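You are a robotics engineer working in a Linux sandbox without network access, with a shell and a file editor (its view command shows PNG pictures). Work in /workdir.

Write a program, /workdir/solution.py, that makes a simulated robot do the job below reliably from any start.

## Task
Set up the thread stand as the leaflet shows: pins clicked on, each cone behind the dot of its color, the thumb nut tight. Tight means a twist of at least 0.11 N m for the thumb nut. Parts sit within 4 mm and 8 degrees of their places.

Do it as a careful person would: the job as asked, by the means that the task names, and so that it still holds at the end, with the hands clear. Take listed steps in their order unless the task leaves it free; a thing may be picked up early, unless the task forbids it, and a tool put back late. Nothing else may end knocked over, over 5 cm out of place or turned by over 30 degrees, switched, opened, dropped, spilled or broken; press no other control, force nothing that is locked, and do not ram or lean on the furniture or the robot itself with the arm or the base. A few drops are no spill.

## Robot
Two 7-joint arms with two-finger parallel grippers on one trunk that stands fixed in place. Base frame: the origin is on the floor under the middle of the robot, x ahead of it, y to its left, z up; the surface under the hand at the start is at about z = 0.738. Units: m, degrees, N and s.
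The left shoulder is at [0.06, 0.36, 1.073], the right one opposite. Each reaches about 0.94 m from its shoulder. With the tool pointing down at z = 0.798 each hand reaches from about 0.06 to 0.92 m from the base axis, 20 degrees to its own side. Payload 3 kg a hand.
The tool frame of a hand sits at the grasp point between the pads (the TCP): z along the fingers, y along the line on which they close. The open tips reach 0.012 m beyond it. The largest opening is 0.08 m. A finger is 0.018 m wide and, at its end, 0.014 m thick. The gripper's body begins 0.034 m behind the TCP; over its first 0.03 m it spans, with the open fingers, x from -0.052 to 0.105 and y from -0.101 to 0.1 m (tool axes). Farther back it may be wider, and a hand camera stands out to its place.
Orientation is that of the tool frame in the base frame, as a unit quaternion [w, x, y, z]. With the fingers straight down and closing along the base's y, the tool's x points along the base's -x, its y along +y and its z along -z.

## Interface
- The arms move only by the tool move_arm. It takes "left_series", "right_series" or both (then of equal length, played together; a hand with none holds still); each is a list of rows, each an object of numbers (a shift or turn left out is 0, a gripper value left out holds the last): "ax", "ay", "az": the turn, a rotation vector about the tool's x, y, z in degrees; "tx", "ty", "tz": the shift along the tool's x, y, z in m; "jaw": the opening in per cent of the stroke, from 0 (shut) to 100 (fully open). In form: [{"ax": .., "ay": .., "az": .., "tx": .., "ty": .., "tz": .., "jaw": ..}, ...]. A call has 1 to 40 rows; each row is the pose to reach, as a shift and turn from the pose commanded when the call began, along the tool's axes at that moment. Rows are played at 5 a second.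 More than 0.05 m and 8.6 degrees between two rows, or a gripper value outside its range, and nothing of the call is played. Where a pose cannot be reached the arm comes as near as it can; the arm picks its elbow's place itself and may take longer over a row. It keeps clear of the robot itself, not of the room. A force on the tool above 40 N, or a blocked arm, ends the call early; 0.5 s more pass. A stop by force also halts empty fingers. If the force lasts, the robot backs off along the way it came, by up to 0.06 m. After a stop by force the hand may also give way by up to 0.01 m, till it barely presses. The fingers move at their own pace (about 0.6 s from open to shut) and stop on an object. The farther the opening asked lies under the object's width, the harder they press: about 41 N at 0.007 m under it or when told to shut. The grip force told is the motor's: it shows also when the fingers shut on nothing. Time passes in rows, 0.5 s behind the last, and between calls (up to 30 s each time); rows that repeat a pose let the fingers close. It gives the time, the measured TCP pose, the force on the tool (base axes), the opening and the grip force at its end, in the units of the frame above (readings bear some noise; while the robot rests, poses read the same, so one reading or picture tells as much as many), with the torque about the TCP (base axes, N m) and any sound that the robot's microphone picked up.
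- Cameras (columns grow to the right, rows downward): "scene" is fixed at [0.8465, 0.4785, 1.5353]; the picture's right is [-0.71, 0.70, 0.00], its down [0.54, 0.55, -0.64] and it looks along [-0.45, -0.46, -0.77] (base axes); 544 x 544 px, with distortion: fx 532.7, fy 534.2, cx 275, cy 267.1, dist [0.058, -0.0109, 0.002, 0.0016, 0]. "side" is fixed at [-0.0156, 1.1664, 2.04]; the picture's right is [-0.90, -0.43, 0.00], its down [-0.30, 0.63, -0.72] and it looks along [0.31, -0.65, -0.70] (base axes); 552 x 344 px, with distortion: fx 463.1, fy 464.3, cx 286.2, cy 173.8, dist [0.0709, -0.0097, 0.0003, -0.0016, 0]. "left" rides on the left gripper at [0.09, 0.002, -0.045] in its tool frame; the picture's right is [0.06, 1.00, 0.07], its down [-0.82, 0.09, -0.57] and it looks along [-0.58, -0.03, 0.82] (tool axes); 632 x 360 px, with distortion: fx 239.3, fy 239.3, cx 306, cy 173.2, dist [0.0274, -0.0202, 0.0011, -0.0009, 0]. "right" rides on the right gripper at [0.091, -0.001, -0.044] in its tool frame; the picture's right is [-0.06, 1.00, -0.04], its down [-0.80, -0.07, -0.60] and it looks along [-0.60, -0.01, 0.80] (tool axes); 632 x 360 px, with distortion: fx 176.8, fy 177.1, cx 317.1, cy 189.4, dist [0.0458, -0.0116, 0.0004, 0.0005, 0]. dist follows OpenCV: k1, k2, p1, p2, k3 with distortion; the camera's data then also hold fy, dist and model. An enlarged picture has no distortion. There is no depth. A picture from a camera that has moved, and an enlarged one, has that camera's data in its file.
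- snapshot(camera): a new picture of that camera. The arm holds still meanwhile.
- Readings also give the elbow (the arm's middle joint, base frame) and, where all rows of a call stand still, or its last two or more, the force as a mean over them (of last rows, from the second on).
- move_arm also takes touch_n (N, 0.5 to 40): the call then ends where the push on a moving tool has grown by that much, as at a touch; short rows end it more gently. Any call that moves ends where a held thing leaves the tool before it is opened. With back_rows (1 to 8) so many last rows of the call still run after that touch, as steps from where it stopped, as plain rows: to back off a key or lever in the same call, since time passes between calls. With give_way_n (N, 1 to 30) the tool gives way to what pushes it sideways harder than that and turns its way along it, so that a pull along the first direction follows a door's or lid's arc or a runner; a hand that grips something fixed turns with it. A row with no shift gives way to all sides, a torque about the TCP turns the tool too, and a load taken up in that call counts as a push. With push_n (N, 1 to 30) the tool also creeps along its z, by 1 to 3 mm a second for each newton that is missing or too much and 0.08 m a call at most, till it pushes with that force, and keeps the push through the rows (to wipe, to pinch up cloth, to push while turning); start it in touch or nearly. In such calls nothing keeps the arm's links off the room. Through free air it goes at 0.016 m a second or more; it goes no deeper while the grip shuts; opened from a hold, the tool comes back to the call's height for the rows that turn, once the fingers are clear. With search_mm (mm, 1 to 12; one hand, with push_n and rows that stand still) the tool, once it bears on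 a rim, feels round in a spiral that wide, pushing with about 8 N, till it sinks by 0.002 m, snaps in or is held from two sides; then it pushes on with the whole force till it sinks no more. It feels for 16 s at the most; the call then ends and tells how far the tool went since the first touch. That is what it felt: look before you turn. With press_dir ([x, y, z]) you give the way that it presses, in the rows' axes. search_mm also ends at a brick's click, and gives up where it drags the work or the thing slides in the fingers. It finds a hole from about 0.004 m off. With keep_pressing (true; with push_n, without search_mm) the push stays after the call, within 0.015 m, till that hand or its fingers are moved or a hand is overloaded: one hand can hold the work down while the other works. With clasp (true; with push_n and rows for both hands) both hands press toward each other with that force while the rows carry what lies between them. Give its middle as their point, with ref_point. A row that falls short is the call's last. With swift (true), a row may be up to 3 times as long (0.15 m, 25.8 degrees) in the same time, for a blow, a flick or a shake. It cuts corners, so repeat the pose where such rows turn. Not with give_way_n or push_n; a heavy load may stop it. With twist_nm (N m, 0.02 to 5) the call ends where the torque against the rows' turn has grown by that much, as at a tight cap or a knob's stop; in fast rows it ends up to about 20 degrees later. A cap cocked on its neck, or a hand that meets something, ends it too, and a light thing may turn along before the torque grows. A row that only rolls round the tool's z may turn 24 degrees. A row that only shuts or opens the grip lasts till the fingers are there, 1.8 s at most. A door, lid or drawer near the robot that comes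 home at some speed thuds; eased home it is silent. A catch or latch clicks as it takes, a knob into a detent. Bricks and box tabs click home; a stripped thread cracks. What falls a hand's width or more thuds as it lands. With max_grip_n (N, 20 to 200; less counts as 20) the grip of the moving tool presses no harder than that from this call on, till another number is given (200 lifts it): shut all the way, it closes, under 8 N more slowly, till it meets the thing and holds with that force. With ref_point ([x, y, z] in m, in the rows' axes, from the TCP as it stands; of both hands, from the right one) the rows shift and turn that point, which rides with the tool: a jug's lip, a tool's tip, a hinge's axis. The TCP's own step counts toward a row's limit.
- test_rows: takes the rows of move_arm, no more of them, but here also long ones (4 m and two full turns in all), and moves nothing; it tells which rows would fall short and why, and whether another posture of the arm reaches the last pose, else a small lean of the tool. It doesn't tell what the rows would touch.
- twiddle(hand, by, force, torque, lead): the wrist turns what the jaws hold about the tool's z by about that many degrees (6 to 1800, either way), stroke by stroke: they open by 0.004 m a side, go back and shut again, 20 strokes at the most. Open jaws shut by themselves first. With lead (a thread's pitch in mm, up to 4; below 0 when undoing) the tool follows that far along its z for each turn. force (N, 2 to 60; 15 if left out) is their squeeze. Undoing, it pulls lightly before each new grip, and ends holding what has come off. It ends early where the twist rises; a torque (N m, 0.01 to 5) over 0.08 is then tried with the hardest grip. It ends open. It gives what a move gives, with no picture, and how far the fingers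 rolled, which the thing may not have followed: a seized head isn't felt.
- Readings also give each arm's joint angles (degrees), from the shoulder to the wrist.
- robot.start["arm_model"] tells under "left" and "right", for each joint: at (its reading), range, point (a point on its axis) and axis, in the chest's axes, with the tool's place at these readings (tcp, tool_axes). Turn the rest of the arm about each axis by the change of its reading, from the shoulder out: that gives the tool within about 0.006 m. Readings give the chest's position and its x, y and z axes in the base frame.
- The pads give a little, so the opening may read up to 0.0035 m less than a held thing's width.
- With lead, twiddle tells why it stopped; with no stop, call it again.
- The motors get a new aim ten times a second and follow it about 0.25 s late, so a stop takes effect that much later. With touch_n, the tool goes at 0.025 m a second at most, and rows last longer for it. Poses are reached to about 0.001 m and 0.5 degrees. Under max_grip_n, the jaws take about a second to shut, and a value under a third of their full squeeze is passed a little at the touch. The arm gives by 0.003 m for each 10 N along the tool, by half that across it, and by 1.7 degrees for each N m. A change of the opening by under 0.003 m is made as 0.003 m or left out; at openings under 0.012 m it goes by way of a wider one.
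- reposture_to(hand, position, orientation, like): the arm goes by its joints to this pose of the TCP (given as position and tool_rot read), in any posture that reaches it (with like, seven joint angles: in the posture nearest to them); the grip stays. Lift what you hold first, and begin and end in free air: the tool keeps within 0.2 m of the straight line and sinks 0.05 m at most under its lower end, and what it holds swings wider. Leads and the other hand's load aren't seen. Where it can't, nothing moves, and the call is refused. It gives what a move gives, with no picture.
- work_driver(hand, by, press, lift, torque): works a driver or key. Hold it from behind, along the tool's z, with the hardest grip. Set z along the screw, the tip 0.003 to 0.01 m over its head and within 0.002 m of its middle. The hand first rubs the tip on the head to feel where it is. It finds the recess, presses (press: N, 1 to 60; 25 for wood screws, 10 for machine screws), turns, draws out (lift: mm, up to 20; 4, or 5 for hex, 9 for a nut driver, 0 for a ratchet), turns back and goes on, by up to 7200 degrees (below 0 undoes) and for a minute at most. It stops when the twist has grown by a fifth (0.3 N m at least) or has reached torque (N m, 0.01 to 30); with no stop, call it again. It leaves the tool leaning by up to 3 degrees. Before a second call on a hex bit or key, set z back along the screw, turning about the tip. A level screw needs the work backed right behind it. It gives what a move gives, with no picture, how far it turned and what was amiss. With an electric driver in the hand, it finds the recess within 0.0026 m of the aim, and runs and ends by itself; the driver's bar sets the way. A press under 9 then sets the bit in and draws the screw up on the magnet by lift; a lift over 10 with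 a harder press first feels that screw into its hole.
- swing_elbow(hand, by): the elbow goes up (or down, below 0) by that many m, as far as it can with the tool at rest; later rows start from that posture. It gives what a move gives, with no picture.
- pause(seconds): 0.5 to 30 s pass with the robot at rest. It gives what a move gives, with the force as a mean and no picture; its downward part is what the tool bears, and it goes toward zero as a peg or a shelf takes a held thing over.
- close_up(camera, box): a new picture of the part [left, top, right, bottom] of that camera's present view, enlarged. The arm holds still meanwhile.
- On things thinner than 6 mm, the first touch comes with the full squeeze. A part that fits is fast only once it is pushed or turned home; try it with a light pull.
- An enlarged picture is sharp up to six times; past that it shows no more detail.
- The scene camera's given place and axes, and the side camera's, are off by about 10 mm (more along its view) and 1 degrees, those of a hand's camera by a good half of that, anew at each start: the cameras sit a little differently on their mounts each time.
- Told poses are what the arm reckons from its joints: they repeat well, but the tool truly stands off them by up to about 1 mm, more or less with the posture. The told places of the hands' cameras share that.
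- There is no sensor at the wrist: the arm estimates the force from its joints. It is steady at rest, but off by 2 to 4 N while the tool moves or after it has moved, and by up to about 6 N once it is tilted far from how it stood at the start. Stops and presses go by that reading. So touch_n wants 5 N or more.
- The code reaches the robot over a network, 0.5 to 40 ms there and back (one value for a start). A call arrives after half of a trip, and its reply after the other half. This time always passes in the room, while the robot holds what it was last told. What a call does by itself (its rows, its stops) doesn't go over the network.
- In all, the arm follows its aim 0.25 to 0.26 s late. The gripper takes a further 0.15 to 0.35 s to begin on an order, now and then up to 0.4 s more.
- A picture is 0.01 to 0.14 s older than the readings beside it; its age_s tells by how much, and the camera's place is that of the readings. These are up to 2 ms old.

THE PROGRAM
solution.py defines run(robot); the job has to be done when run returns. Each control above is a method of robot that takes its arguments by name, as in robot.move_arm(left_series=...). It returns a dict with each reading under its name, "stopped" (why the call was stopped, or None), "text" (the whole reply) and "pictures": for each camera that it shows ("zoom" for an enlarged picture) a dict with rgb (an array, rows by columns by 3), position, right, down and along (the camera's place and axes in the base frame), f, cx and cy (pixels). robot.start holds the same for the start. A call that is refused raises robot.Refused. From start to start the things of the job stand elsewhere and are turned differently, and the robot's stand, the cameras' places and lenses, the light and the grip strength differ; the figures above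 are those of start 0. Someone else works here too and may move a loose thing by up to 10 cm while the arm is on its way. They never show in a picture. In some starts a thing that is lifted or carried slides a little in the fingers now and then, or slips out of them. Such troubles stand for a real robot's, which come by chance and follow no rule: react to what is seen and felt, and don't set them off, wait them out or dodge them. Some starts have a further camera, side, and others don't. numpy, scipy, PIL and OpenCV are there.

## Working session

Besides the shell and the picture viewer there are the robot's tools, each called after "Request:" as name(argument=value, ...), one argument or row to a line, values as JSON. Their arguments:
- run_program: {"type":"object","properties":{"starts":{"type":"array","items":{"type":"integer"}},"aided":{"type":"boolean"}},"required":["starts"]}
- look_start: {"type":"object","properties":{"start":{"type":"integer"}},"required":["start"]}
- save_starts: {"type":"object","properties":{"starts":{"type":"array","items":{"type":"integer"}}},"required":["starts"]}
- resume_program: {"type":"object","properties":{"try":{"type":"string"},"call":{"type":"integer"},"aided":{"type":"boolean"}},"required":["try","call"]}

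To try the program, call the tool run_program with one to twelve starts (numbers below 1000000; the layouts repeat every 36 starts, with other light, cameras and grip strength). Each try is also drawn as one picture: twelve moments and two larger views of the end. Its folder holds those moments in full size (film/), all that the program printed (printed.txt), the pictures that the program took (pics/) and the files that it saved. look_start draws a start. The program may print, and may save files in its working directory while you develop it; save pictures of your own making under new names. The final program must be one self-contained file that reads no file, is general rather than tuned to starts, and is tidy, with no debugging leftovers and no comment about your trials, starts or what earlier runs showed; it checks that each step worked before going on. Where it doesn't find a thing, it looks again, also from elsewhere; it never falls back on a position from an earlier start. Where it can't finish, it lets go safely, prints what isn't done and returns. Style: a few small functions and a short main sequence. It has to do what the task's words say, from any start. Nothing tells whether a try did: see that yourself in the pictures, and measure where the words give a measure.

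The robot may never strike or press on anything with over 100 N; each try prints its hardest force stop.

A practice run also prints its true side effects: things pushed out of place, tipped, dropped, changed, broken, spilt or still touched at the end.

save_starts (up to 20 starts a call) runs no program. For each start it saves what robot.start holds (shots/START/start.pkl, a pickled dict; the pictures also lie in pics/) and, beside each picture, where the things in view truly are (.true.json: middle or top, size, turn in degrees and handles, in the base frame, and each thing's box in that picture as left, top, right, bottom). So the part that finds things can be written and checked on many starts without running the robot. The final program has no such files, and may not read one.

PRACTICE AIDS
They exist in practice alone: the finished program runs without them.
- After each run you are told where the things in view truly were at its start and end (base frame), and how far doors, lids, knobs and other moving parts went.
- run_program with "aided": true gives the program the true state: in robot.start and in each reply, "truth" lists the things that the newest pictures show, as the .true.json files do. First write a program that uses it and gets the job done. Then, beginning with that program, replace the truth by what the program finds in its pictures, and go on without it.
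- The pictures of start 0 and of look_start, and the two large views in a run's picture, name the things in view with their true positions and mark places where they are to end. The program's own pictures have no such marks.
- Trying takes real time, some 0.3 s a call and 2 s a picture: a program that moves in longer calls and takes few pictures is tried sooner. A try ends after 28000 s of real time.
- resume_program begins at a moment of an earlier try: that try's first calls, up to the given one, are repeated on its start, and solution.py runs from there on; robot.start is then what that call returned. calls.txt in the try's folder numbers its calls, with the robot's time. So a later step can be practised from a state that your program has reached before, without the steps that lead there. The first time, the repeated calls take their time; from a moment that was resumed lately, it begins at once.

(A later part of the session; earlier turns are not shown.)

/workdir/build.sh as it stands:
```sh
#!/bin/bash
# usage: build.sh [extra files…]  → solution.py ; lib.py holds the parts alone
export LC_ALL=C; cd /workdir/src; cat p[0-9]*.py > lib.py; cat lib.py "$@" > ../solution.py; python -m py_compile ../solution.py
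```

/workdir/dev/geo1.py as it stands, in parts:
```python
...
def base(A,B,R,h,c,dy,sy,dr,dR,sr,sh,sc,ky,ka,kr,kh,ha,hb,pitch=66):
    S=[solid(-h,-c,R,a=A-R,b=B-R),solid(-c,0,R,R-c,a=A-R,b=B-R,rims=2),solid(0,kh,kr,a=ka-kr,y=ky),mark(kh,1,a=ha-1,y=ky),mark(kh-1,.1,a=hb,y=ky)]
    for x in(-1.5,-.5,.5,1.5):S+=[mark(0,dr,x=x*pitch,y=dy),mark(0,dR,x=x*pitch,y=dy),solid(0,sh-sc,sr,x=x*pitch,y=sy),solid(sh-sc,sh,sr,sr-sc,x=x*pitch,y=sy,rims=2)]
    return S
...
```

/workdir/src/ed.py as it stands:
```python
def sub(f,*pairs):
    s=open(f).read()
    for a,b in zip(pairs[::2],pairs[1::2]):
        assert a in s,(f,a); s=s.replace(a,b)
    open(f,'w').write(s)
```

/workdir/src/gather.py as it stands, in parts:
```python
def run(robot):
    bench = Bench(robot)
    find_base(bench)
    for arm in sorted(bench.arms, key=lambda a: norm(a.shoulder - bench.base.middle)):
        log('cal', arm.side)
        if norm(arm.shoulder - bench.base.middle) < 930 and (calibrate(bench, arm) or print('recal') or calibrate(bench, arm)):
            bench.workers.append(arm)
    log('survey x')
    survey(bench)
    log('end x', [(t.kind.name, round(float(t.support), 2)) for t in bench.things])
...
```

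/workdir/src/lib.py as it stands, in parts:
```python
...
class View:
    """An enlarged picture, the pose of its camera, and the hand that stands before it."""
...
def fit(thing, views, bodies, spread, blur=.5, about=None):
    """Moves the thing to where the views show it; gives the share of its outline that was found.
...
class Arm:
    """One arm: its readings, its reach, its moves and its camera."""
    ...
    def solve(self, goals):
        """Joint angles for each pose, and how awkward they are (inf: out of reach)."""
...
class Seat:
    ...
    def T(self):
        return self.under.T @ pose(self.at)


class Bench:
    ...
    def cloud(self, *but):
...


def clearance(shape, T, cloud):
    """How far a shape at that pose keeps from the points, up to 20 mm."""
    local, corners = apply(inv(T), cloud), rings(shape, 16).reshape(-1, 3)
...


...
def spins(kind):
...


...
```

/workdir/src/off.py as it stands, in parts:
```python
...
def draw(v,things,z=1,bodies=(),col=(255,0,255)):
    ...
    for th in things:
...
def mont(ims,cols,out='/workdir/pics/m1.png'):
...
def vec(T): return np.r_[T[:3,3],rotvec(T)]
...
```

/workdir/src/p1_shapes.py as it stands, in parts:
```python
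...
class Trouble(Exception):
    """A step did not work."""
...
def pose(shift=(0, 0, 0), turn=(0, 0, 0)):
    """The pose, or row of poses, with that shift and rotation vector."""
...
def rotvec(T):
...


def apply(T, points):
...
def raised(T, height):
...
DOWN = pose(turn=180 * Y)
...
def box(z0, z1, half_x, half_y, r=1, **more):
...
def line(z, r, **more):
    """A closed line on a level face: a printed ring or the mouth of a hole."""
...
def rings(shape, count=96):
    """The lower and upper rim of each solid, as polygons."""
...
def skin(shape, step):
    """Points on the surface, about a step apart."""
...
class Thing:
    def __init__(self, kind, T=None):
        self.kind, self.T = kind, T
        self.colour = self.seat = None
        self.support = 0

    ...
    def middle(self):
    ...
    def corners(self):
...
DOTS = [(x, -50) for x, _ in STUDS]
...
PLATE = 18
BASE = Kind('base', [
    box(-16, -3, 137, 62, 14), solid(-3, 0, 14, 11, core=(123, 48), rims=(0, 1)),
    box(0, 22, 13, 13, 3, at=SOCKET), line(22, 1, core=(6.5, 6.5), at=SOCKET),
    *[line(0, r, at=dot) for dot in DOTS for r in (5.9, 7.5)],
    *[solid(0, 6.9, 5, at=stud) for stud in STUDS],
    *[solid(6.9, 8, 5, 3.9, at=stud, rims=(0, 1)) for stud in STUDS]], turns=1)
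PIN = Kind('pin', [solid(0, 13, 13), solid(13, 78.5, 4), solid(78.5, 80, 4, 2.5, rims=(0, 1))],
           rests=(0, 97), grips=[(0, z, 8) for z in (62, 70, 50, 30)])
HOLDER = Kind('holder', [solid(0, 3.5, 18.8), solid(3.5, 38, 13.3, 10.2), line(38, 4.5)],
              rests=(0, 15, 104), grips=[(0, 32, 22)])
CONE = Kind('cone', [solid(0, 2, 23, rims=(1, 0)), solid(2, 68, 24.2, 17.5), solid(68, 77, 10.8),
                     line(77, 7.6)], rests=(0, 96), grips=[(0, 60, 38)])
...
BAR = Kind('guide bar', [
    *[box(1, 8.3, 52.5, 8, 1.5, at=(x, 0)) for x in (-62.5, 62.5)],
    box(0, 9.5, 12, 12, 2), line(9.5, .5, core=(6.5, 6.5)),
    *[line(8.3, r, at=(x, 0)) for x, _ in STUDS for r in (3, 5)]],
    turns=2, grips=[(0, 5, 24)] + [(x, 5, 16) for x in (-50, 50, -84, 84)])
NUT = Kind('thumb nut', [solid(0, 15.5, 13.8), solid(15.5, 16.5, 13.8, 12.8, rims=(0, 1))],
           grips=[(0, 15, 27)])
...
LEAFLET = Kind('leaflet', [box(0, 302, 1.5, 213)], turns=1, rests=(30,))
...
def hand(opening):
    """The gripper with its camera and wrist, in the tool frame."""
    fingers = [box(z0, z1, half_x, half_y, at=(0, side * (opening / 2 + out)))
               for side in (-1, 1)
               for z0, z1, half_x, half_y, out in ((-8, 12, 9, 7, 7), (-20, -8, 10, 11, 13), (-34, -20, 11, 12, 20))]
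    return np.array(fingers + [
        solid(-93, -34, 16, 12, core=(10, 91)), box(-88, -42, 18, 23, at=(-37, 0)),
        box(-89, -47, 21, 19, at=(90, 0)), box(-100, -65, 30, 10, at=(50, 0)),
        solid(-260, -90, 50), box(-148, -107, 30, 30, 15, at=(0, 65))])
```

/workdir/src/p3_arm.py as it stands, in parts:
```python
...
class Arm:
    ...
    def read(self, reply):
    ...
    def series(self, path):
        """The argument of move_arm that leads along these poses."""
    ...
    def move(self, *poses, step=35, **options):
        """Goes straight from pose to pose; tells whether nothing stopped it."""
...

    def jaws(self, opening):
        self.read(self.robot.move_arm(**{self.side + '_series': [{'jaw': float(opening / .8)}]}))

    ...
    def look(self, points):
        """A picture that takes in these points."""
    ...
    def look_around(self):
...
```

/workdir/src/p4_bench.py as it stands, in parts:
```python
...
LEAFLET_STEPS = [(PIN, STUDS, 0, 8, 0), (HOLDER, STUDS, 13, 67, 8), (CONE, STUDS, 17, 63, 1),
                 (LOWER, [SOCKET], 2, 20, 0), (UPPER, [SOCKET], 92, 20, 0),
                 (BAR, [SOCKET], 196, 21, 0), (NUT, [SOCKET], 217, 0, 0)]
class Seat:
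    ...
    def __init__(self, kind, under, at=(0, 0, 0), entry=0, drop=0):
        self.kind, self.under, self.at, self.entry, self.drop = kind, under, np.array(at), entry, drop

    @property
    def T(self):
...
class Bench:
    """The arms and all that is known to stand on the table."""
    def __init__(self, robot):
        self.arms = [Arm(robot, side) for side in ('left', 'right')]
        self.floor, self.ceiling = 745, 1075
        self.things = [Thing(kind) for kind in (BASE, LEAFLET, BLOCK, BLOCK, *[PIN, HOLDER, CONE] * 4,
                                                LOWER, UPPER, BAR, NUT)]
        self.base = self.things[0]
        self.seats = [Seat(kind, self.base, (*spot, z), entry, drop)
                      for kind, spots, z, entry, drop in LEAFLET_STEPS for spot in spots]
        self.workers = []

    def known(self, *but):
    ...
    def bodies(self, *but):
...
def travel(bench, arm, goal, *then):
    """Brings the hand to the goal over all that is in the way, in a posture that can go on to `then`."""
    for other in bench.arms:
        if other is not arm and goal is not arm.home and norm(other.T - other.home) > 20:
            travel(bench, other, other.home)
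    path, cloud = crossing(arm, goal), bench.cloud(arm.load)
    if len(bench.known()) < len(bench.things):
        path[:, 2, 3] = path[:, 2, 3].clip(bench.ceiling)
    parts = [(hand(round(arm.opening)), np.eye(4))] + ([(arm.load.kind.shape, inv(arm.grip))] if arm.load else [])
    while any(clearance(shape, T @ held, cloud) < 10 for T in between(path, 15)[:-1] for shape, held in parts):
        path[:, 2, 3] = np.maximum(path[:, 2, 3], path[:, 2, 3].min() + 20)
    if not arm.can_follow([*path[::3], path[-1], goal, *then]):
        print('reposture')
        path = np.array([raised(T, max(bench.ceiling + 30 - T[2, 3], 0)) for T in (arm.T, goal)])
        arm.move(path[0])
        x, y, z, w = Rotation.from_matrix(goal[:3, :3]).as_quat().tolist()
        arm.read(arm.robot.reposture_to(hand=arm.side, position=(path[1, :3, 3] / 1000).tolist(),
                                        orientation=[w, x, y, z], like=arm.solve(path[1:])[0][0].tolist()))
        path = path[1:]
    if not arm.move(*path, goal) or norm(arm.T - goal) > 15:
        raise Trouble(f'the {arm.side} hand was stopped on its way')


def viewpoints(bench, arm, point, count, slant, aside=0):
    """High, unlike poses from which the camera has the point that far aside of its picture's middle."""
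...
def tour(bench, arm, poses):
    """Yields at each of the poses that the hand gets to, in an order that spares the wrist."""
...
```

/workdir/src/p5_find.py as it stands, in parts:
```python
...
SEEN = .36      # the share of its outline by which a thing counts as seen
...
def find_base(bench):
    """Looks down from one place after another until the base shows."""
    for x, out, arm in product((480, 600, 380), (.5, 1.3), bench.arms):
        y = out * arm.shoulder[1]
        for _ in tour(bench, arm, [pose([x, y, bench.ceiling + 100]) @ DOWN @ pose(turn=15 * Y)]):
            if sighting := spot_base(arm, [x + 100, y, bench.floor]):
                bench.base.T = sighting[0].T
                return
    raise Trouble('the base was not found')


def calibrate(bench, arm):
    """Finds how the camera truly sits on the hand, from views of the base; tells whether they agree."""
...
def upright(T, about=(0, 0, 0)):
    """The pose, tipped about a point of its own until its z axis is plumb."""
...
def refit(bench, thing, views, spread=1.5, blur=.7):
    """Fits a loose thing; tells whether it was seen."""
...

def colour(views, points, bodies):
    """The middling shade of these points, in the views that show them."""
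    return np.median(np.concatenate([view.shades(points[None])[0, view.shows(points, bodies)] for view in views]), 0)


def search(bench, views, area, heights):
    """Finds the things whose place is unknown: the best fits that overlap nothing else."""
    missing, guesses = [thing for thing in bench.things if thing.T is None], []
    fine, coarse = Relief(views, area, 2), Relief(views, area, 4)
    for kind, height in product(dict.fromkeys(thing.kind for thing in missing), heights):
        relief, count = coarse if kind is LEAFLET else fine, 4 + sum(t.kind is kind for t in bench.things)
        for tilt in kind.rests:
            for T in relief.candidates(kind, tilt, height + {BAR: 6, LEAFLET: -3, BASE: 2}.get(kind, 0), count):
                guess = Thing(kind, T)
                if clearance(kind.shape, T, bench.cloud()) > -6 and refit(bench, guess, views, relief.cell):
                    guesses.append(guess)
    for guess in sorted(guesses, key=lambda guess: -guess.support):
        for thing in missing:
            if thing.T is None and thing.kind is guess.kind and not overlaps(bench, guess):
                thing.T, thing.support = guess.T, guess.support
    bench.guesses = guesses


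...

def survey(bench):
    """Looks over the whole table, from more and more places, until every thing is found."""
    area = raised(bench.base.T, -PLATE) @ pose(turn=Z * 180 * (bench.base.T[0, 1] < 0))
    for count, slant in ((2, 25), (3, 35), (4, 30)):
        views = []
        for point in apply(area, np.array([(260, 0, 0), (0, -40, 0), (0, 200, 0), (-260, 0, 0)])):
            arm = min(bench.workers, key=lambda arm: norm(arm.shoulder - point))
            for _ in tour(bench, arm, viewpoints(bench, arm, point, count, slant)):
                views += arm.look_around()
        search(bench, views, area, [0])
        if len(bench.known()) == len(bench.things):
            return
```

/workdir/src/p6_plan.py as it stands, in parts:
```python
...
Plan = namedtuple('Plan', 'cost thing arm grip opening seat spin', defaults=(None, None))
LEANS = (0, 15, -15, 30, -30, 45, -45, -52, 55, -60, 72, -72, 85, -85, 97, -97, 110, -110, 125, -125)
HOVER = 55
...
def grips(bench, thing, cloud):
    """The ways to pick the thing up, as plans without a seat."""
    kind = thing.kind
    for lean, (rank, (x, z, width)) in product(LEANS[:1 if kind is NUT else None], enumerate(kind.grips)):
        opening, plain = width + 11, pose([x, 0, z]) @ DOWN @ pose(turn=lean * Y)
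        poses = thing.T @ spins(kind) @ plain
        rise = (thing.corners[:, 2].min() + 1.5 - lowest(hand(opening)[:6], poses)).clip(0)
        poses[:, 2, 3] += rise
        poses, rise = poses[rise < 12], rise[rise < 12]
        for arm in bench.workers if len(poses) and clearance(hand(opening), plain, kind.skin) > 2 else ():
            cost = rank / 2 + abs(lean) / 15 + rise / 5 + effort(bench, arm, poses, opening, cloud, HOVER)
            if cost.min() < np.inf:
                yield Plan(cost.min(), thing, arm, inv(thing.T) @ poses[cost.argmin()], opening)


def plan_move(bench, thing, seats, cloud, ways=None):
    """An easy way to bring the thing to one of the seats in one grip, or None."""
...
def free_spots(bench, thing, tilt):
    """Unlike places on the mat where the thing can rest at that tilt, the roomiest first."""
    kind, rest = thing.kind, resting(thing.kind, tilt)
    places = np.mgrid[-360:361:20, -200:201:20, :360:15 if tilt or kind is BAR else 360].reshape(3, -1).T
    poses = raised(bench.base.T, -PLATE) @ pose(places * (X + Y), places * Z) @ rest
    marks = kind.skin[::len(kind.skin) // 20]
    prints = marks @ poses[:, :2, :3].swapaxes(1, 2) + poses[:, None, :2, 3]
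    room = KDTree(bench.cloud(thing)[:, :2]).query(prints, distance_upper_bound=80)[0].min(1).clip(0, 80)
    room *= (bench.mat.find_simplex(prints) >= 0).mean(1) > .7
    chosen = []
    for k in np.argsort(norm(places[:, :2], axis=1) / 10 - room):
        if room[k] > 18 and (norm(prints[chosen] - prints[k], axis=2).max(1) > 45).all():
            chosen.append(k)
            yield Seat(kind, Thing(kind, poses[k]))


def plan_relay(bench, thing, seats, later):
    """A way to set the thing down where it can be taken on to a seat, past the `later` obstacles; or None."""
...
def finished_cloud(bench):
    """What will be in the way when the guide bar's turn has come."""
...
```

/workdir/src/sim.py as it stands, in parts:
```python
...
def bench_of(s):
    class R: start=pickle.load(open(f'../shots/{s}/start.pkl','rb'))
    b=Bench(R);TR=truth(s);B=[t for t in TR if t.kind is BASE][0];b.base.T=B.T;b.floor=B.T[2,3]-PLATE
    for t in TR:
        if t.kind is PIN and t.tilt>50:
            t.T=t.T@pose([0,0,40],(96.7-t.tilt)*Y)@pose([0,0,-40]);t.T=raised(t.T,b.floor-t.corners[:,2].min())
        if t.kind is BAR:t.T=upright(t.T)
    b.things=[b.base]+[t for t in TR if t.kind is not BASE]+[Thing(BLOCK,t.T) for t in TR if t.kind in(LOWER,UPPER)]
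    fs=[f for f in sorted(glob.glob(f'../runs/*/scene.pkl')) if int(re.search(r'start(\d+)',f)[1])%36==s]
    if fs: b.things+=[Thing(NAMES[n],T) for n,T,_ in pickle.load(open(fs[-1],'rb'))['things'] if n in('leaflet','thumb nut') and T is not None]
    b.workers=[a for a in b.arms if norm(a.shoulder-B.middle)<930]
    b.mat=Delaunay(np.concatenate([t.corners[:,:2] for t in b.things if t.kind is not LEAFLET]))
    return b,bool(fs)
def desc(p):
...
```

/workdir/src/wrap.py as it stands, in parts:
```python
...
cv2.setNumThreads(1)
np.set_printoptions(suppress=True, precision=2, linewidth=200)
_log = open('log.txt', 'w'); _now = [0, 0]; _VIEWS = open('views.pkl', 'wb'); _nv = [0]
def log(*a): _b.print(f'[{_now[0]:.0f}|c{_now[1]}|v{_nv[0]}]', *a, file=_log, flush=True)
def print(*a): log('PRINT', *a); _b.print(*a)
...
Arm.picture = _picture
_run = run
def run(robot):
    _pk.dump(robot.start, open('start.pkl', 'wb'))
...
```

View /workdir/pics/m1.png

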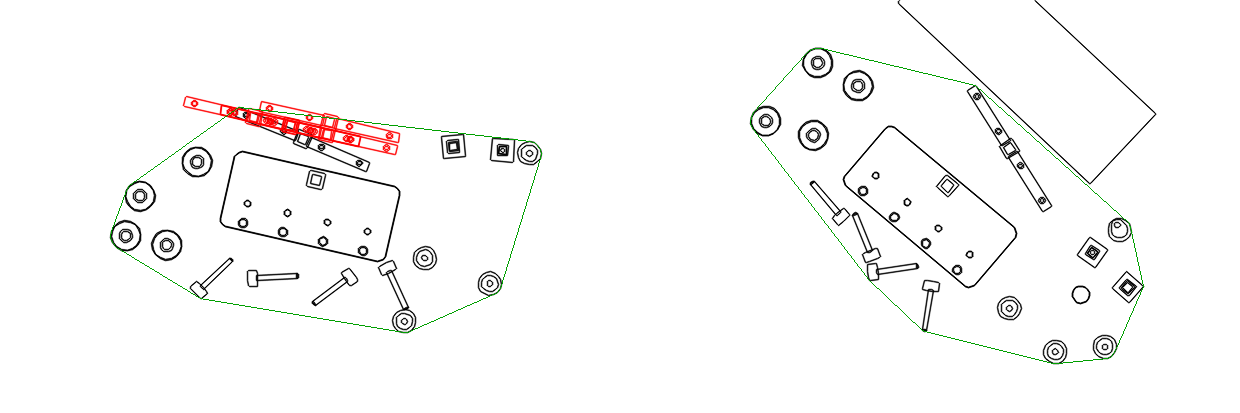

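```bash
cd /workdir/src; cat > t1.py <<'E'
from sim import *
b,_=bench_of(12);bar=[t for t in b.things if t.kind is BAR][0];print(vec(bar.T),b.floor)
for x in (-84,-50,0,50,84):
  for lean in (0,15,-15):
    P=bar.T@spins(BAR)@pose([x,0,5])@DOWN@pose(turn=lean*Y)
    print(x,lean,[round(clearance(hand(27),T,b.cloud(bar)),1) for T in P],[(a.solve(P)[1].round(1),a.solve(P)[0][:,3].round(),a.solve(P)[0][:,6].round()) for a in b.workers])
print(b.arms[0].limits)
for s in range(36):
    b,_=bench_of(s);print(s,b.base.T[:2,3].round(),end='; ')
E
python t1.py | sed 's/array//g; s/np.float64//g'
```

```text
[831.9  -33.24 763.01   0.    -0.    67.  ] 757.0
-84 0 [(-1.1), (17.5)] [(([inf, inf]), ([29., 29.]), ([ 99., -92.])), (([ 1., inf]), ([54., 29.]), ([ -47., -221.]))]
-84 15 [(-1.2), (16.0)] [(([inf, inf]), ([29., 29.]), ([ 94., -86.])), (([inf, inf]), ([29., 29.]), ([-45., 135.]))]
-84 -15 [(-1.1), (2.2)] [(([inf, inf]), ([29., 29.]), ([104., -97.])), (([0.8, inf]), ([70., 29.]), ([ -58., -206.]))]
-50 0 [(-5.0), (12.3)] [(([inf, inf]), ([29., 29.]), ([ 97., -89.])), (([inf, inf]), ([29., 29.]), ([ -46., -222.]))]
-50 15 [(-5.2), (11.7)] [(([inf, inf]), ([29., 29.]), ([ 92., -84.])), (([inf, inf]), ([29., 29.]), ([-44., 133.]))]
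-50 -15 [(-4.4), (13.6)] [(([inf, inf]), ([29., 29.]), ([102., -94.])), (([ 1., inf]), ([59., 29.]), ([ -55., -219.]))]
0 0 [(5.7), (5.7)] [(([inf, inf]), ([29., 29.]), ([ 94., -86.])), (([inf, inf]), ([29., 29.]), ([ -44., -224.]))]
0 15 [(6.3), (0.5)] [(([inf, inf]), ([29., 29.]), ([ 89., -81.])), (([inf, inf]), ([29., 29.]), ([-42., 130.]))]
0 -15 [(0.5), (6.3)] [(([inf, inf]), ([29., 29.]), ([ 99., -91.])), (([inf, inf]), ([29., 29.]), ([ -50., -222.]))]
50 0 [(12.3), (-5.0)] [(([inf, inf]), ([29., 29.]), ([ 91., -83.])), (([inf, inf]), ([29., 29.]), ([-42., 134.]))]
50 15 [(13.6), (-4.4)] [(([inf, inf]), ([29., 29.]), ([ 86., -78.])), (([inf, inf]), ([29., 59.]), ([-39., 125.]))]
50 -15 [(11.7), (-5.2)] [(([inf, inf]), ([29., 29.]), ([ 96., -88.])), (([inf, inf]), ([29., 29.]), ([ -47., -224.]))]
84 0 [(17.5), (-1.1)] [(([inf, inf]), ([29., 29.]), ([ 88., -81.])), (([inf, inf]), ([29., 54.]), ([-41., 133.]))]
84 15 [(2.2), (-1.1)] [(([inf, inf]), ([29., 29.]), ([ 83., -76.])), (([inf, inf]), ([29., 70.]), ([-25., 122.]))]
84 -15 [(16.0), (-1.2)] [(([inf, inf]), ([29., 29.]), ([ 94., -86.])), (([inf, inf]), ([29., 29.]), ([ -45., -225.]))]
[[-164.  -99. -164.    6. -164.  -33. -209.]
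 [ 164.   99.  164.  174.  164.  179.  119.]]
0 [466.  98.]; 1 [443.  70.]; 2 [691.  23.]; 3 [655.  -4.]; 4 [707.  31.]; 5 [702. 133.]; 6 [681.  13.]; 7 [669.  35.]; 8 [609.  76.]; 9 [481. 533.]; 10 [518. 298.]; 11 [576. -25.]; 12 [723. -45.]; 13 [699. 110.]; 14 [558. 114.]; 15 [562.  41.]; 16 [ 633. -102.]; 17 [702.  91.]; 18 [669.  91.]; 19 [591. 372.]; 20 [697.   8.]; 21 [686. -47.]; 22 [682.  95.]; 23 [680. -70.]; 24 [652. -38.]; 25 [713. 127.]; 26 [684. 111.]; 27 [675. -70.]; 28 [ 655. -111.]; 29 [640. -56.]; 30 [710.  74.]; 31 [653. -52.]; 32 [647.  15.]; 33 [655.  43.]; 34 [681.  -2.]; 35 [680.  30.]; 
```

```bash
cd /workdir/src; ls ../runs/007_start0 ../runs/007_start0/pics | head -40 | tr '\n' ' '; cat > t1.py <<'E'
from off import *
ims=[]
for s in (0,5):
  st=pickle.load(open(f'../shots/{s}/start.pkl','rb'))
  class R:start=st
  a=Arm(R,'left');p=st['pictures']['left'];v=View(p,a.T@a.mount,None);v.rgb=p['rgb']
  im=draw(v,[(a.T,hand(80)[:7])],z=2)
  ims.append(im[::-1,::-1][260:,250:1000])
mont(ims,2)
E
python t1.py
```

```text
../runs/007_start0: calls.txt film film.png log.pkl log.txt pics printed.txt solution.py  ../runs/007_start0/pics: 000_left.json 000_left.png 000_right.json 000_right.png 000_scene.json 000_scene.png 000_side.json 000_side.png 068_zoom.json 068_zoom.png 070_zoom.json 070_zoom.png 075_zoom.json 075_zoom.png 080_zoom.json 080_zoom.png 081_zoom.json 081_zoom.png 083_zoom.json 083_zoom.png 086_zoom.json 086_zoom.png 088_zoom.json 088_zoom.png 092_zoom.json 092_zoom.png 
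```

View /workdir/pics/m1.png

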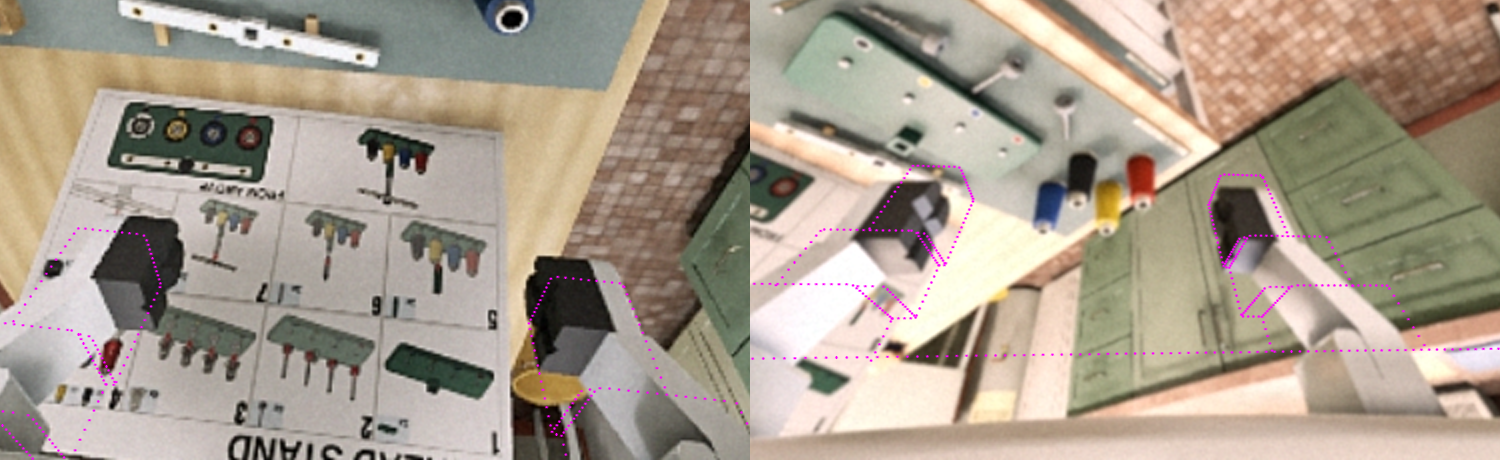

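```bash
cd /workdir/src; python - <<'E'
from ed import sub
sub('p1_shapes.py',"""    fingers = [box(z0, z1, half_x, half_y, at=(0, side * (opening / 2 + out)))
               for side in (-1, 1)
               for z0, z1, half_x, half_y, out in ((-8, 12, 9, 7, 7), (-20, -8, 10, 11, 13), (-34, -20, 11, 12, 20))]""",
"""    fingers = [box(z0, z1, half_x, half_y, at=(0, side * (opening / 2 + half_y))) for side in (-1, 1)
               for z0, z1, half_x, half_y in ((-2, 12, 9, 7), (-14, -2, 10, 10.5), (-34, -14, 11, 13.5))]""")
E
../build.sh gather.py wrap.py; cat > t1.py <<'E'
from off import *
ims=[]
for s in (0,5):
  st=pickle.load(open(f'../runs/009_start{s}/start.pkl','rb'))
  class R:start=st
  a=Arm(R,'left');a.mount=pickle.load(open(f'../runs/009_start{s}/scene.pkl','rb'))['mounts']['left'];p=st['pictures']['left'];v=View(p,a.T@a.mount,None);v.rgb=p['rgb']
  im=draw(v,[(a.T,hand(80)[:7])],z=2)
  ims.append(im[::-1,::-1][360:,250:1000])
mont(ims,2)
M=[]
for s in range(36):
  class R:start=pickle.load(open(f'../shots/{s}/start.pkl','rb'))
  for side in('left','right'):a=Arm(R,side);M.append([*a.mount[:3,3],a.lens['f'],*a.lens['rgb'].shape[:2],np.degrees(np.arcsin(-a.mount[0,2]))])
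print(np.min(M,0),np.max(M,0))
E
python t1.py
```

```text
[ 82.8   -5.8  -48.   125.   360.   632.    29.28] [ 96.41   7.3  -37.5  251.2  360.   632.    39.03]
```

View /workdir/pics/m1.png

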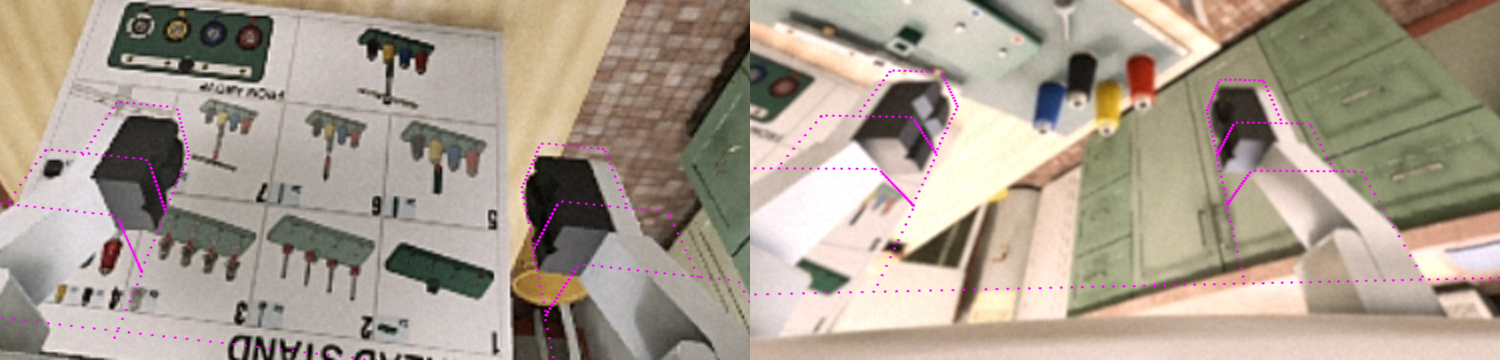

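```bash
cd /workdir; grep -n -i "snap\|click" runs/00[4-7]*/log.txt | cut -c1-260 | head -8; echo; tail -22 runs/007_start0/log.txt | cut -c1-330; echo; grep -n "twiddle" -B8 -A4 runs/007_start0/solution.py | cut -c1-200 | tail -30; grep -n -i "twid\|rolled" runs/00[4-6]*/log.txt | cut -c1-400 | head -12
```

```text
runs/006_start0/log.txt:13:      >> ['heard: snap']
runs/006_start0/log.txt:29:      >> ['heard: snap']
runs/007_start0/log.txt:46:      >> ['heard: snap']
runs/007_start0/log.txt:72:      >> ['heard: snap']

jaw 0 46.4 0.0375 40.9 [-0.3, -1.3, 0.4]
l t 49.8 n 14 p [0.5503, 0.4006, 0.8296] err [ 0.3  0.6 -0.4] [0.   0.34 0.  ] F [0.3, -0.1, -0.9] op 0.0375 41.1 
l t 51.5 n 6 p [0.5496, 0.3997, 0.8094] err [-0.4 -0.3  0.4] [ 0.   -0.46  0.  ] F [0.0, -2.2, 2.5] op 0.0375 40.7 
jaw 70 52.4 0.0566 0.0 [0.4, -2.0, 1.1]
l t 53.9 n 5 p [0.5512, 0.4003, 0.9495] err [ 1.2  0.3 -0.5] [0.   0.23 0.  ] F [0.1, -0.7, 0.4] op 0.0566 0.1 
l t 56.4 n 10 p [0.3493, 0.2106, 0.9123] err [-0.1 -0.7  0.8] [ 0.2  -0.06 -0.26] F [0.2, -2.6, -1.5] op 0.0204 0.1 
l t 57.7 n 4 p [0.3494, 0.2116, 0.8212] err [-0.   0.3 -0.3] [-0.21  0.1   0.24] F [-1.5, -1.4, 1.5] op 0.0204 0.0 
l t 60.7 n 12 p [0.3496, 0.2112, 0.7614] err [ 0.2 -0.1 -0.1] [-0.12 -0.02  0.16] F [-0.3, -3.0, 0.6] op 0.0204 0.1 
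[6.3, 19.9, 7.7, 152.0, 60.3, 41.7, 13.1]
jaw 0 62.0 0.007 41.2 [-0.2, -3.0, 0.6]
l t 63.3 n 4 p [0.3496, 0.2115, 0.7918] err [0.2 0.2 0.3] [ 0.2  -0.06 -0.26] F [-1.3, -2.8, -1.1] op 0.007 41.0 
l t 64.9 n 5 p [0.3489, 0.2112, 0.9318] err [-0.5 -0.1  0.3] [ 0.02 -0.11 -0.06] F [-2.6, -1.3, -2.1] op 0.007 41.4 
l t 70.5 n 25 p [0.4499, 0.2068, 0.9228] err [ 0.4  0.1 -1. ] [ 0.03 -0.24 -0.35] F [-1.5, -2.8, -1.3] op 0.007 40.8 
[8.5, 5.9, -6.4, 141.6, 57.3, 71.2, -147.1]
l t 71.6 n 3 p [0.4499, 0.2064, 0.8534] err [ 0.4 -0.3 -0.4] [-0.09 -0.06  0.26] F [-1.6, -2.5, -0.5] op 0.007 41.0 
l t 73.1 n 5 p [0.4495, 0.207, 0.8368] err [-0.   0.3  1. ] [ 0.26  0.12 -0.03] F [-1.5, -2.3, -1.3] op 0.007 41.5 
8 74.7 [-0.44090388  0.27957974  6.52133404] [-1.8, -3.2, 6.8] None
15 76.2 [0.25909612 0.07957974 4.32133404] [-3.0, -2.1, 12.6] None
      >> ['heard: snap']
28 77.8 [ 0.45909612 -0.02042026  0.02133404] [-7.1, -2.3, 28.8] None
jaw 30 80.0 0.0238 0.0 [-0.9, -2.9, -0.3]
l t 81.1 n 2 p [0.4495, 0.2059, 0.8807] err [-0.  -0.8 -3.1] [-0.37  0.42  0.09] F [-1.7, -4.3, 0.3] op 0.0238 0.1 

306:      >> ['stops so far: 3, the hardest at 143 N', 'fingers rolled: 950.0', 'strokes: 6']
308:      >> ['stops so far: 3, the hardest at 143 N', 'fingers rolled: 900.0', 'strokes: 6']
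310:      >> ['stops so far: 3, the hardest at 143 N', 'fingers rolled: 378.0', 'strokes: 5', 'stopped: the twist at the wrist rose to the torque asked for']
```

```bash
cd /workdir; f=$(grep -l "fingers rolled" runs/00[4-6]*/log.txt); echo $f; sed -n 296,313p $f | cut -c1-240; grep -n "twiddle" -B7 -A3 $(dirname $f)/solution.py | cut -c1-200 | tail -14; grep -n "def push" -A8 runs/007_start0/solution.py | cut -c1-220
```

```text
runs/006_start0/log.txt
      >> ['stops so far: 3, the hardest at 143 N']
r t 342.0 n 4 p [0.5106, -0.1434, 0.8002] err [-0.4 -0.3  0.2] [ 0.11  0.34 -0.  ] F [0.1, 1.7, 0.3] op 0.0272 40.9  1.6s
      >> ['stops so far: 3, the hardest at 143 N']
r t 346.2 n 18 p [0.5086, 0.0991, 1.05] err [-1.4 -0.   0. ] [-0.11 -0.46  0.05] F [0.4, 1.9, -0.8] op 0.0272 41.0  5.2s
      >> ['stops so far: 3, the hardest at 143 N']
r t 347.2 n 2 p [0.5097, 0.0987, 1.0069] err [-0.3 -0.4 -0.1] [ 0.   -0.34  0.05] F [-0.3, 1.3, -0.4] op 0.0272 41.1  1.1s
      >> ['stops so far: 3, the hardest at 143 N']
r t 347.9 n 1 p [0.5109, 0.0998, 1.0032] err [0.9 0.7 0.2] [-0.    0.34  0.05] F [0.3, 1.2, 1.4] op 0.0272 41.4  0.9s
      >> ['stops so far: 3, the hardest at 143 N', "stopped in row 8 (right hand): the force on the tool changed by as much as was asked; the commanded pose now lies on the row's line, as far along as the tool got"]
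r t 350.1 n 10 p [0.5105, 0.0997, 0.9956] err [ 0.5  0.6 10.6] [-0.12  0.11 -0.06] F [0.0, 1.7, 0.8] op 0.0272 41.4 stopped in row 8 (right hand): the force on the tool changed by as much as was asked; the commanded pose now lies on the row
      >> ['stops so far: 3, the hardest at 143 N', 'fingers rolled: 950.0', 'strokes: 6']
412.5 [-0.79035007 -1.02146647 10.3       ] [0.5, 0.8, 0.0] None 140.31241464614868
      >> ['stops so far: 3, the hardest at 143 N', 'fingers rolled: 900.0', 'strokes: 6']
475.7 [-1.39035007 -2.32146647  8.        ] [0.6, 2.2, 0.6] None 137.88863325119019
      >> ['stops so far: 3, the hardest at 143 N', 'fingers rolled: 378.0', 'strokes: 5', 'stopped: the twist at the wrist rose to the torque asked for']
522.4 [-0.69035007 -2.62146647  7.6       ] [0.8, 2.3, 0.3] the twist at the wrist rose to the torque asked for 108.21537446975708
      >> ['stops so far: 3, the hardest at 143 N']
jaw 60 523.3 0.0482 0.1 [0.8, 2.4, 0.3]
132-    r=b.call('move_arm',right_series=[{}]*4,push_n=15,search_mm=4);print(r['time'],(b.tool(h)-T)[:3,3]*1e3,r['right_contact_force'],r['stopped'])
133-    b.jaw(h,60);b.go(h,up(T,.06));inhand(h,.07,.03)
134-    print('--- nut')
135-    pick(h,down([.511,-.1431,z0+.015],0),45,z=1.05);inhand(h,.01,.03)
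136-    T=down(at(0,44,92+114.5+15),1.2);travel(h,up(T,.022),z=1.05);b.go(h,up(T,.018));inhand(h,.02,.03);b.at('scene',T[:3,3],.04)
137-    r=b.go(h,up(T,0),step=.002,touch_n=6);inhand(h,.02,.03)
138-    for i in range(3):
139:        r=b.call('twiddle',hand=h,by=1800,force=20,torque=.16,lead=1);print(r['time'],(b.tool(h)-T)[:3,3]*1e3,r['right_contact_force'],r['stopped'],b.dt);inhand(h,.02,.03)
140-    b.jaw(h,60);b.go(h,up(T,.06));inhand(h,.07,.03)
141-    b.save()
```

```bash
cd /workdir/src; python - <<'E'
from ed import sub
sub('p1_shapes.py',"""    fingers = [box(z0, z1, half_x, half_y, at=(0, side * (opening / 2 + half_y))) for side in (-1, 1)
               for z0, z1, half_x, half_y in ((-2, 12, 9, 7), (-14, -2, 10, 10.5), (-34, -14, 11, 13.5))]""",
"""    fingers = [box(z0, z1, half_x, half_y, at=(0, side * (opening / 2 + out))) for side in (-1, 1)
               for z0, z1, half_x, half_y, out in ((-8, 12, 9, 7, 7), (-14, -2, 10, 7, 14), (-34, -14, 11, 9, 18))]""",
"for x in (-50, 50, -84, 84)]","for x in (-50, 50, -68, 68, -86, 86)]",
"""        self.colour = self.seat = None
""","""        self.colour = self.seat = None
""")
sub('p4_bench.py',"""np.array(at), entry, drop
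""","""np.array(at), entry, drop
        self.colour = None
""","""        self.workers = []
""","""        self.workers, self.mat, self.supports = [], None, None

    def all(self, kind):
        return [thing for thing in self.things if thing.kind is kind]

    def holder(self, thing):
        return next((arm for arm in self.arms if arm.load is thing), None)

    def move_base(self, T):
        for thing in self.things:
            if thing.seat:
                thing.T = T @ inv(self.base.T) @ thing.T
        self.base.T = T
""","        print('reposture')\n","        log('reposture')\n")
sub('p6_plan.py',"""    kind = thing.kind
    for lean, (rank, (x, z, width)) in product(LEANS[:1 if kind is NUT else None], enumerate(kind.grips)):
        opening, plain = width + 11, pose([x, 0, z]) @ DOWN @ pose(turn=lean * Y)
""","""    kind, leans = thing.kind, (0,) if thing.kind is NUT else LEANS
    if arm := bench.holder(thing):
        yield Plan(0, thing, arm, arm.grip, round(arm.opening) + 9)
        return
    for lean, play, (rank, (x, z, width)) in product(leans, (11, 6), enumerate(kind.grips)):
        opening, plain = width + play, pose([x, 0, z]) @ DOWN @ pose(turn=lean * Y)
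""","cost = rank / 2 + abs(lean) / 15 + rise / 5 + effort","cost = rank / 2 + abs(lean) / 15 + rise / 5 + 4 * (play < 11) + effort",
"KDTree(bench.cloud(thing)[:, :2])","KDTree(np.r_[bench.cloud(thing), bench.supports][:, :2])")
s=open('p5_find.py').read()
s=s[:s.index('def survey')]+'''def review(bench, views):
    """Forgets the place of whatever is no longer seen there."""
    if not follow_base(bench, views):
        find_base(bench)
        follow_base(bench, views, 4)
    for thing in bench.known(bench.base, *[arm.load for arm in bench.arms]):
        if not refit(bench, thing, views):
            thing.T = None
        if thing.seat and not is_seated(thing, thing.seat):
            thing.seat = None


def read_colours(bench, views):
    """Notes the colour of each cone's thread and of the dot before each cone's seat."""
    thread = CONE.skin[abs(CONE.skin[:, 2] - 40) < 20]
    for cone in bench.all(CONE):
        if cone.T is not None and not cone.seat and not bench.holder(cone):
            cone.colour = colour(views, apply(cone.T, thread), bench.bodies())
    for seat, dot in zip([seat for seat in bench.seats if seat.kind is CONE], DOTS):
        if seat.colour is None:
            points = rings(np.array([line(.2, 2.5, at=dot)]), 8)[0, 0]
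            seat.colour = colour(views, apply(bench.base.T, points), bench.bodies())


def survey(bench):
    """Looks over the whole table, from more and more places, until every thing is found."""
    area = raised(bench.base.T, -PLATE)
    for count, slant, heights in ((2, 25, [0]), (3, 35, [0, PLATE]), (4, 30, [0, PLATE])):
        views = []
        for point in apply(area, np.array([(260, 0, 0), (0, -40, 0), (-260, 0, 0), (0, 200 * np.sign(area[0, 1]), 0)])):
            arm = min(bench.workers, key=lambda arm: norm(arm.shoulder - point))
            for _ in tour(bench, arm, viewpoints(bench, arm, point, count, slant)):
                views += arm.look_around()
        review(bench, views)
        search(bench, views, area, heights)
        read_colours(bench, views)
        log('survey', [(t.kind.name, round(float(t.support), 2) if t.T is not None else None) for t in bench.things])
        if len(bench.known()) == len(bench.things):
            return


def get_bearings(bench):
    """Calibrates the cameras of the arms that reach the work, and finds the parts."""
    find_base(bench)
    for arm in sorted(bench.arms, key=lambda arm: norm(arm.shoulder - bench.base.middle)):
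        if norm(arm.shoulder - bench.base.middle) < 930 and (calibrate(bench, arm) or calibrate(bench, arm)):
            bench.workers.append(arm)
    if not bench.workers:
        raise Trouble('the base was not seen clearly')
    survey(bench)
    bench.mat = Delaunay(bench.cloud(*bench.all(LEAFLET))[1:, :2])
    bench.supports = bench.cloud(*[thing for thing in bench.things if thing.kind is not BAR])


'''
s=s.replace("""def colour(""",'''def follow_base(bench, views, spread=1.2):
    """Fits the base, and moves all that is mounted along; tells whether it was seen."""
    base = Thing(BASE, bench.base.T)
    if fit(base, views, bench.bodies(bench.base), (spread, spread, spread, .1, .1, spread / 2)) > SEEN:
        bench.move_base(upright(base.T))
    log('base', round(base.support, 2), bench.base.T[:3, 3], rotvec(base.T))
    return base.support > SEEN


def colour(''').replace("    bench.guesses = guesses\n","").replace("bench.base.T = sighting[0].T","bench.move_base(upright(sighting[0].T))")
s=s.replace("""    area = raised(bench.base.T, -PLATE)
""","""    area = raised(bench.base.T, -PLATE) @ pose(turn=Z * 180 * (bench.base.T[0, 1] < 0))
""").replace("(0, -40, 0), (-260, 0, 0), (0, 200 * np.sign(area[0, 1]), 0)]","(0, -40, 0), (0, 200, 0), (-260, 0, 0)]")
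open('p5_find.py','w').write(s)
E
cat > p7_job.py <<'E'
# ---------------------------------------------------------------- handling a part

NUDGES = [(0, 0, 0), (1.2, 0, 0), (-1.2, 0, 0), (0, 1.2, 0), (0, -1.2, 0)]


def is_seated(thing, seat):
    if thing.T is None:
        return False
    off = inv(seat.T) @ thing.T
    return norm(apply(off, thing.kind.middle) - thing.kind.middle) < 4 and off[2, 2] > np.cos(np.radians(7))


def approach(bench, arm, goal, hover, thing):
    """Comes down to hover over the goal; gives two views of the thing, taken on the way."""
    heights = hover + np.array([70, 40, 20, 0])
    high = heights[np.isfinite(arm.solve([raised(goal, height) for height in heights])[1]).argmax()]
    travel(bench, arm, raised(goal, high), goal)
    log('joints', arm.joints, arm.solve([arm.T])[0][0].round())
    first = arm.look(thing.corners)
    if not arm.move(raised(goal, hover), step=20):
        raise Trouble(f'something is in the way over the {thing.kind.name}')
    return [first, arm.look(thing.corners)]


def lower(arm, goal):
    """Goes down to the goal or to a touch; gives the way that is left."""
    arm.move(goal, step=5, touch_n=9)
    log('lower', (arm.T - goal)[:3, 3], arm.force)
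    return (arm.T - goal)[2, 3]


def check_grip(bench, arm):
    """Sees how the load sits in the fingers; it may have slid."""
    thing, view = arm.load, arm.look(arm.load.corners)
    guesses = firm, slid = [Thing(thing.kind, arm.T @ inv(arm.grip)) for _ in range(2)]
    fit(slid, [view], bench.bodies(thing), (4, .5, 4, .5, 8, .5), 1, arm.T)
    for guess in guesses:
        fit(guess, [view], bench.bodies(thing), (.7, .7, .7, .5, 1.5, .5), .4, arm.T)
    best = slid if slid.support > firm.support + .06 else firm
    log('grip', [(round(g.support, 2), (inv(arm.T) @ g.T @ arm.grip)[:3, 3], rotvec(inv(arm.T) @ g.T @ arm.grip)) for g in guesses], arm.opening)
    if best.support > SEEN / 2:
        thing.T, arm.grip = best.T, inv(best.T) @ arm.T


def take(bench, plan):
    """Picks the thing up, if it still is where it was."""
    arm, thing = plan.arm, plan.thing
    arm.jaws(plan.opening)
    before, views = thing.T, approach(bench, arm, thing.T @ plan.grip, HOVER, thing)
    seen = refit(bench, thing, views[1:]) and refit(bench, thing, views, .8, .4)
    log('sight', round(thing.support, 2), apply(thing.T - before, thing.kind.middle), rotvec(thing.T @ inv(before)), 'over floor', round(thing.corners[:, 2].min() - bench.floor, 1))
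    if not seen or norm(apply(thing.T - before, thing.kind.middle)) > 5:
        raise Trouble(f'the {thing.kind.name} has been moved')
    if lower(arm, thing.T @ plan.grip) > 4:
        raise Trouble(f'the hand met something at the {thing.kind.name}')
    arm.jaws(0)
    if arm.opening < max(plan.opening - 15, 3):
        raise Trouble(f'the fingers missed the {thing.kind.name}')
    arm.load, arm.grip = thing, inv(thing.T) @ arm.T
    if not arm.move(raised(arm.T, HOVER), step=12):
        raise Trouble(f'the {thing.kind.name} did not come up')
    check_grip(bench, arm)


def click(arm):
    """Presses the held pin down, harder and harder; tells whether it snapped on."""
    snapped = any('snap' in arm.press(force)['text'] for force in (8, 15, 28, 30))
    arm.press(2)
    return snapped


def insert(bench, plan):
    """Lowers the load onto its seat, feeling round for it if need be; tells whether it went on."""
    arm, seat = plan.arm, plan.seat
    for nudge in pose(NUDGES):
        check_grip(bench, arm)
        goal = nudge @ seat.T @ plan.spin @ arm.grip
        lower(arm, raised(goal, seat.entry + 6))
        if lower(arm, raised(goal, seat.drop)) < (9.5 if seat.kind is PIN else 5) and (seat.kind is not PIN or not seat.entry or click(arm)):
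            return True
        arm.move(raised(goal, seat.entry + 12), step=8)
    return False


def let_go(arm, opening):
    arm.load = None
    arm.jaws(opening)
    arm.move(raised(arm.T, 75), step=15)


def put(bench, plan):
    """Brings the load to its seat, lets go and looks whether it sits there."""
    arm, thing, seat = plan.arm, plan.thing, plan.seat
    views = approach(bench, arm, seat.T @ plan.spin @ arm.grip, seat.entry + 25, seat.under)
    if seat.under is bench.base and not follow_base(bench, views):
        raise Trouble('the base has been moved')
    if not insert(bench, plan):
        raise Trouble(f'the {thing.kind.name} does not go on')
    if thing.kind is NUT:
        raise SystemError('nut')
    let_go(arm, plan.opening)
    thing.T = seat.T
    seen = refit(bench, thing, [arm.look(thing.corners)], 1, .5)
    log('sits', round(thing.support, 2), apply(inv(seat.T) @ thing.T, thing.kind.middle) - thing.kind.middle, rotvec(inv(seat.T) @ thing.T))
    if not seen:
        raise Trouble(f'the {thing.kind.name} is not where it was put')
    if seat.under is bench.base and is_seated(thing, seat):
        thing.seat = seat


# ---------------------------------------------------------------- the job

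def seats_for(bench, thing):
    """The free seats that suit the thing; a cone's is behind the dot of its colour."""
    seats = [seat for seat in bench.seats if seat.kind is thing.kind]
    if thing.kind is CONE:
        cones = [cone for cone in bench.all(CONE) if cone.colour is not None]
        unlike = cdist([cone.colour for cone in cones], [seat.colour for seat in seats], 'sqeuclidean')
        return [seats[linear_sum_assignment(unlike)[1][cones.index(thing)]]]
    return [seat for seat in seats if all(other.seat is not seat for other in bench.things)]


def next_plan(bench, loose):
    """A move for one of the loose things; first, the bar is laid aside if it would get shut in."""
    bar, = bench.all(BAR)
    if held := [arm.load for arm in bench.arms if arm.load]:
        loose = held
    if loose[0].kind in (PIN, HOLDER, CONE) and not held and bar.T is not None:
        later = bar, seats_for(bench, bar), finished_cloud(bench)
        if not plan_move(bench, *later) and (plan := plan_relay(bench, *later)):
            return plan
    found = sorted((thing for thing in loose if thing.T is not None), key=lambda thing: thing.T[2, 2])
    for planner, thing in product((plan_move, plan_relay), found):
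        if plan := planner(bench, thing, seats_for(bench, thing), bench.cloud(thing)):
            return plan
    raise Trouble(f'a {loose[0].kind.name} cannot be found or reached')


def recover(bench):
    """Lifts the hands off the work and looks where everything is now."""
    for arm in bench.arms:
        arm.read(arm.robot.pause(seconds=.5))
        if arm.opening < 3:
            arm.load = None
        if not arm.load:
            arm.jaws(min(arm.opening + 6, 80))
        if arm.T[2, 3] < bench.ceiling:
            arm.move(raised(arm.T, 75), step=12)
    survey(bench)


def mount(bench, kind):
    """Mounts all parts of one kind, taking up the work anew after each mishap."""
    for _ in range(8 + 3 * len(bench.all(kind))):
        loose = [thing for thing in bench.all(kind) if not thing.seat]
        if not loose:
            return
        try:
            plan = next_plan(bench, loose)
            log('PLAN', describe(bench, plan))
            if not plan.arm.load:
                take(bench, plan)
            put(bench, plan)
        except Trouble as trouble:
            print(f'{trouble}; looking again')
            log(halt())
            recover(bench)
    raise Trouble(f'a {kind.name} could not be mounted')


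def run(robot):
    bench = Bench(robot)
    try:
        get_bearings(bench)
        for kind, *_ in LEAFLET_STEPS:
            mount(bench, kind)
    except Trouble as trouble:
        print(f'Not finished: {trouble}. Not mounted:', [t.kind.name for t in bench.things if t.kind.grips and not t.seat])
E
python - <<'E'
from ed import sub
sub('p3_arm.py',"""    def jaws(""",'''    def press(self, force):
        down = (-self.T[2, :3]).tolist()
        reply = self.read(self.robot.move_arm(**self.series([self.T] * 5), push_n=force, press_dir=down))
        log('press', force, self.T[:3, 3], self.force)
        return reply

    def jaws(''')
sub('wrap.py',"_run = run\n",'''_halts = [0]
def halt():
    _halts[0] += 1
    if _halts[0] > HALTS: raise SystemError('too many troubles')
HALTS = 2
def describe(b, p):
    _pk.dump(dict(call=_now[1], floor=b.floor, things=[(t.kind.name, t.T, t.support) for t in b.things], seat=[b.seats.index(t.seat) if t.seat else None for t in b.things], colours=[t.colour for t in b.things + b.seats], mat=b.mat.points, supports=b.supports, mounts={a.side: a.mount for a in b.workers}), open(f'scene_{_now[1]}.pkl', 'wb'))
    a = np.degrees(np.arccos(np.clip(-p.grip[2, 2], -1, 1))) * np.sign(p.grip[2, 0])
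    return f"{p.thing.kind.name} {p.thing.middle.round()} {p.arm.side} lean {a:.0f} grip {p.grip[:3, 3].round(1)} open {p.opening} cost {p.cost:.0f} -> {p.seat.at if p.seat.under is b.base else ('spot', p.seat.T[:3, 3].round())}"
_run = run
''',"def log(*a): _b.print(f'[{_now[0]:.0f}|c{_now[1]}|v{_nv[0]}]', *a, file=_log, flush=True)",
"def log(*a): _b.print(f'[{_now[0]:.0f}|c{_now[1]}|v{_nv[0]}]', ' '.join(' '.join(map(str, a)).replace('np.float64', '').replace('array', '').split()), file=_log, flush=True)","precision=2, linewidth","precision=1, linewidth")
sub('sim.py',"    return b,bool(fs)","    b.supports=apply([t for t in b.things if t.kind is BAR][0].T,BAR.skin)\n    return b,bool(fs)","glob.glob(f'../runs/*/scene.pkl')","glob.glob(f'../runs/*/scene*.pkl')")
E
../build.sh wrap.py; python sim.py 12 0 4
```

```text
12 bar(-36,103,-10) B >r-15x-68:17 | r85:12 r85:11 r-52:8 l85:13 | r-30:7 l4 r4 r4 | l3 l3 l4 l3 | r3 | r3 | r-0x-50:5 12s
0 bar(-1,125,-9) lf[107.  88.] | l4 r85:22 l4 l3 | r-30:6 l4 l5 r5 | l4 r4 l4 l4 | l3 | l3 | r-0x-68:6 | r3 5s
4 bar(38,154,-18) lf[70. 27.] | l72:12 r-52:9 l72:12 _r97:21 l-52:10 | r15:6 l4 l4 l4 | l55:13 l3 l3 l-30:6 | r3 | r3 | r-15x-86:12 | l4 16s
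```

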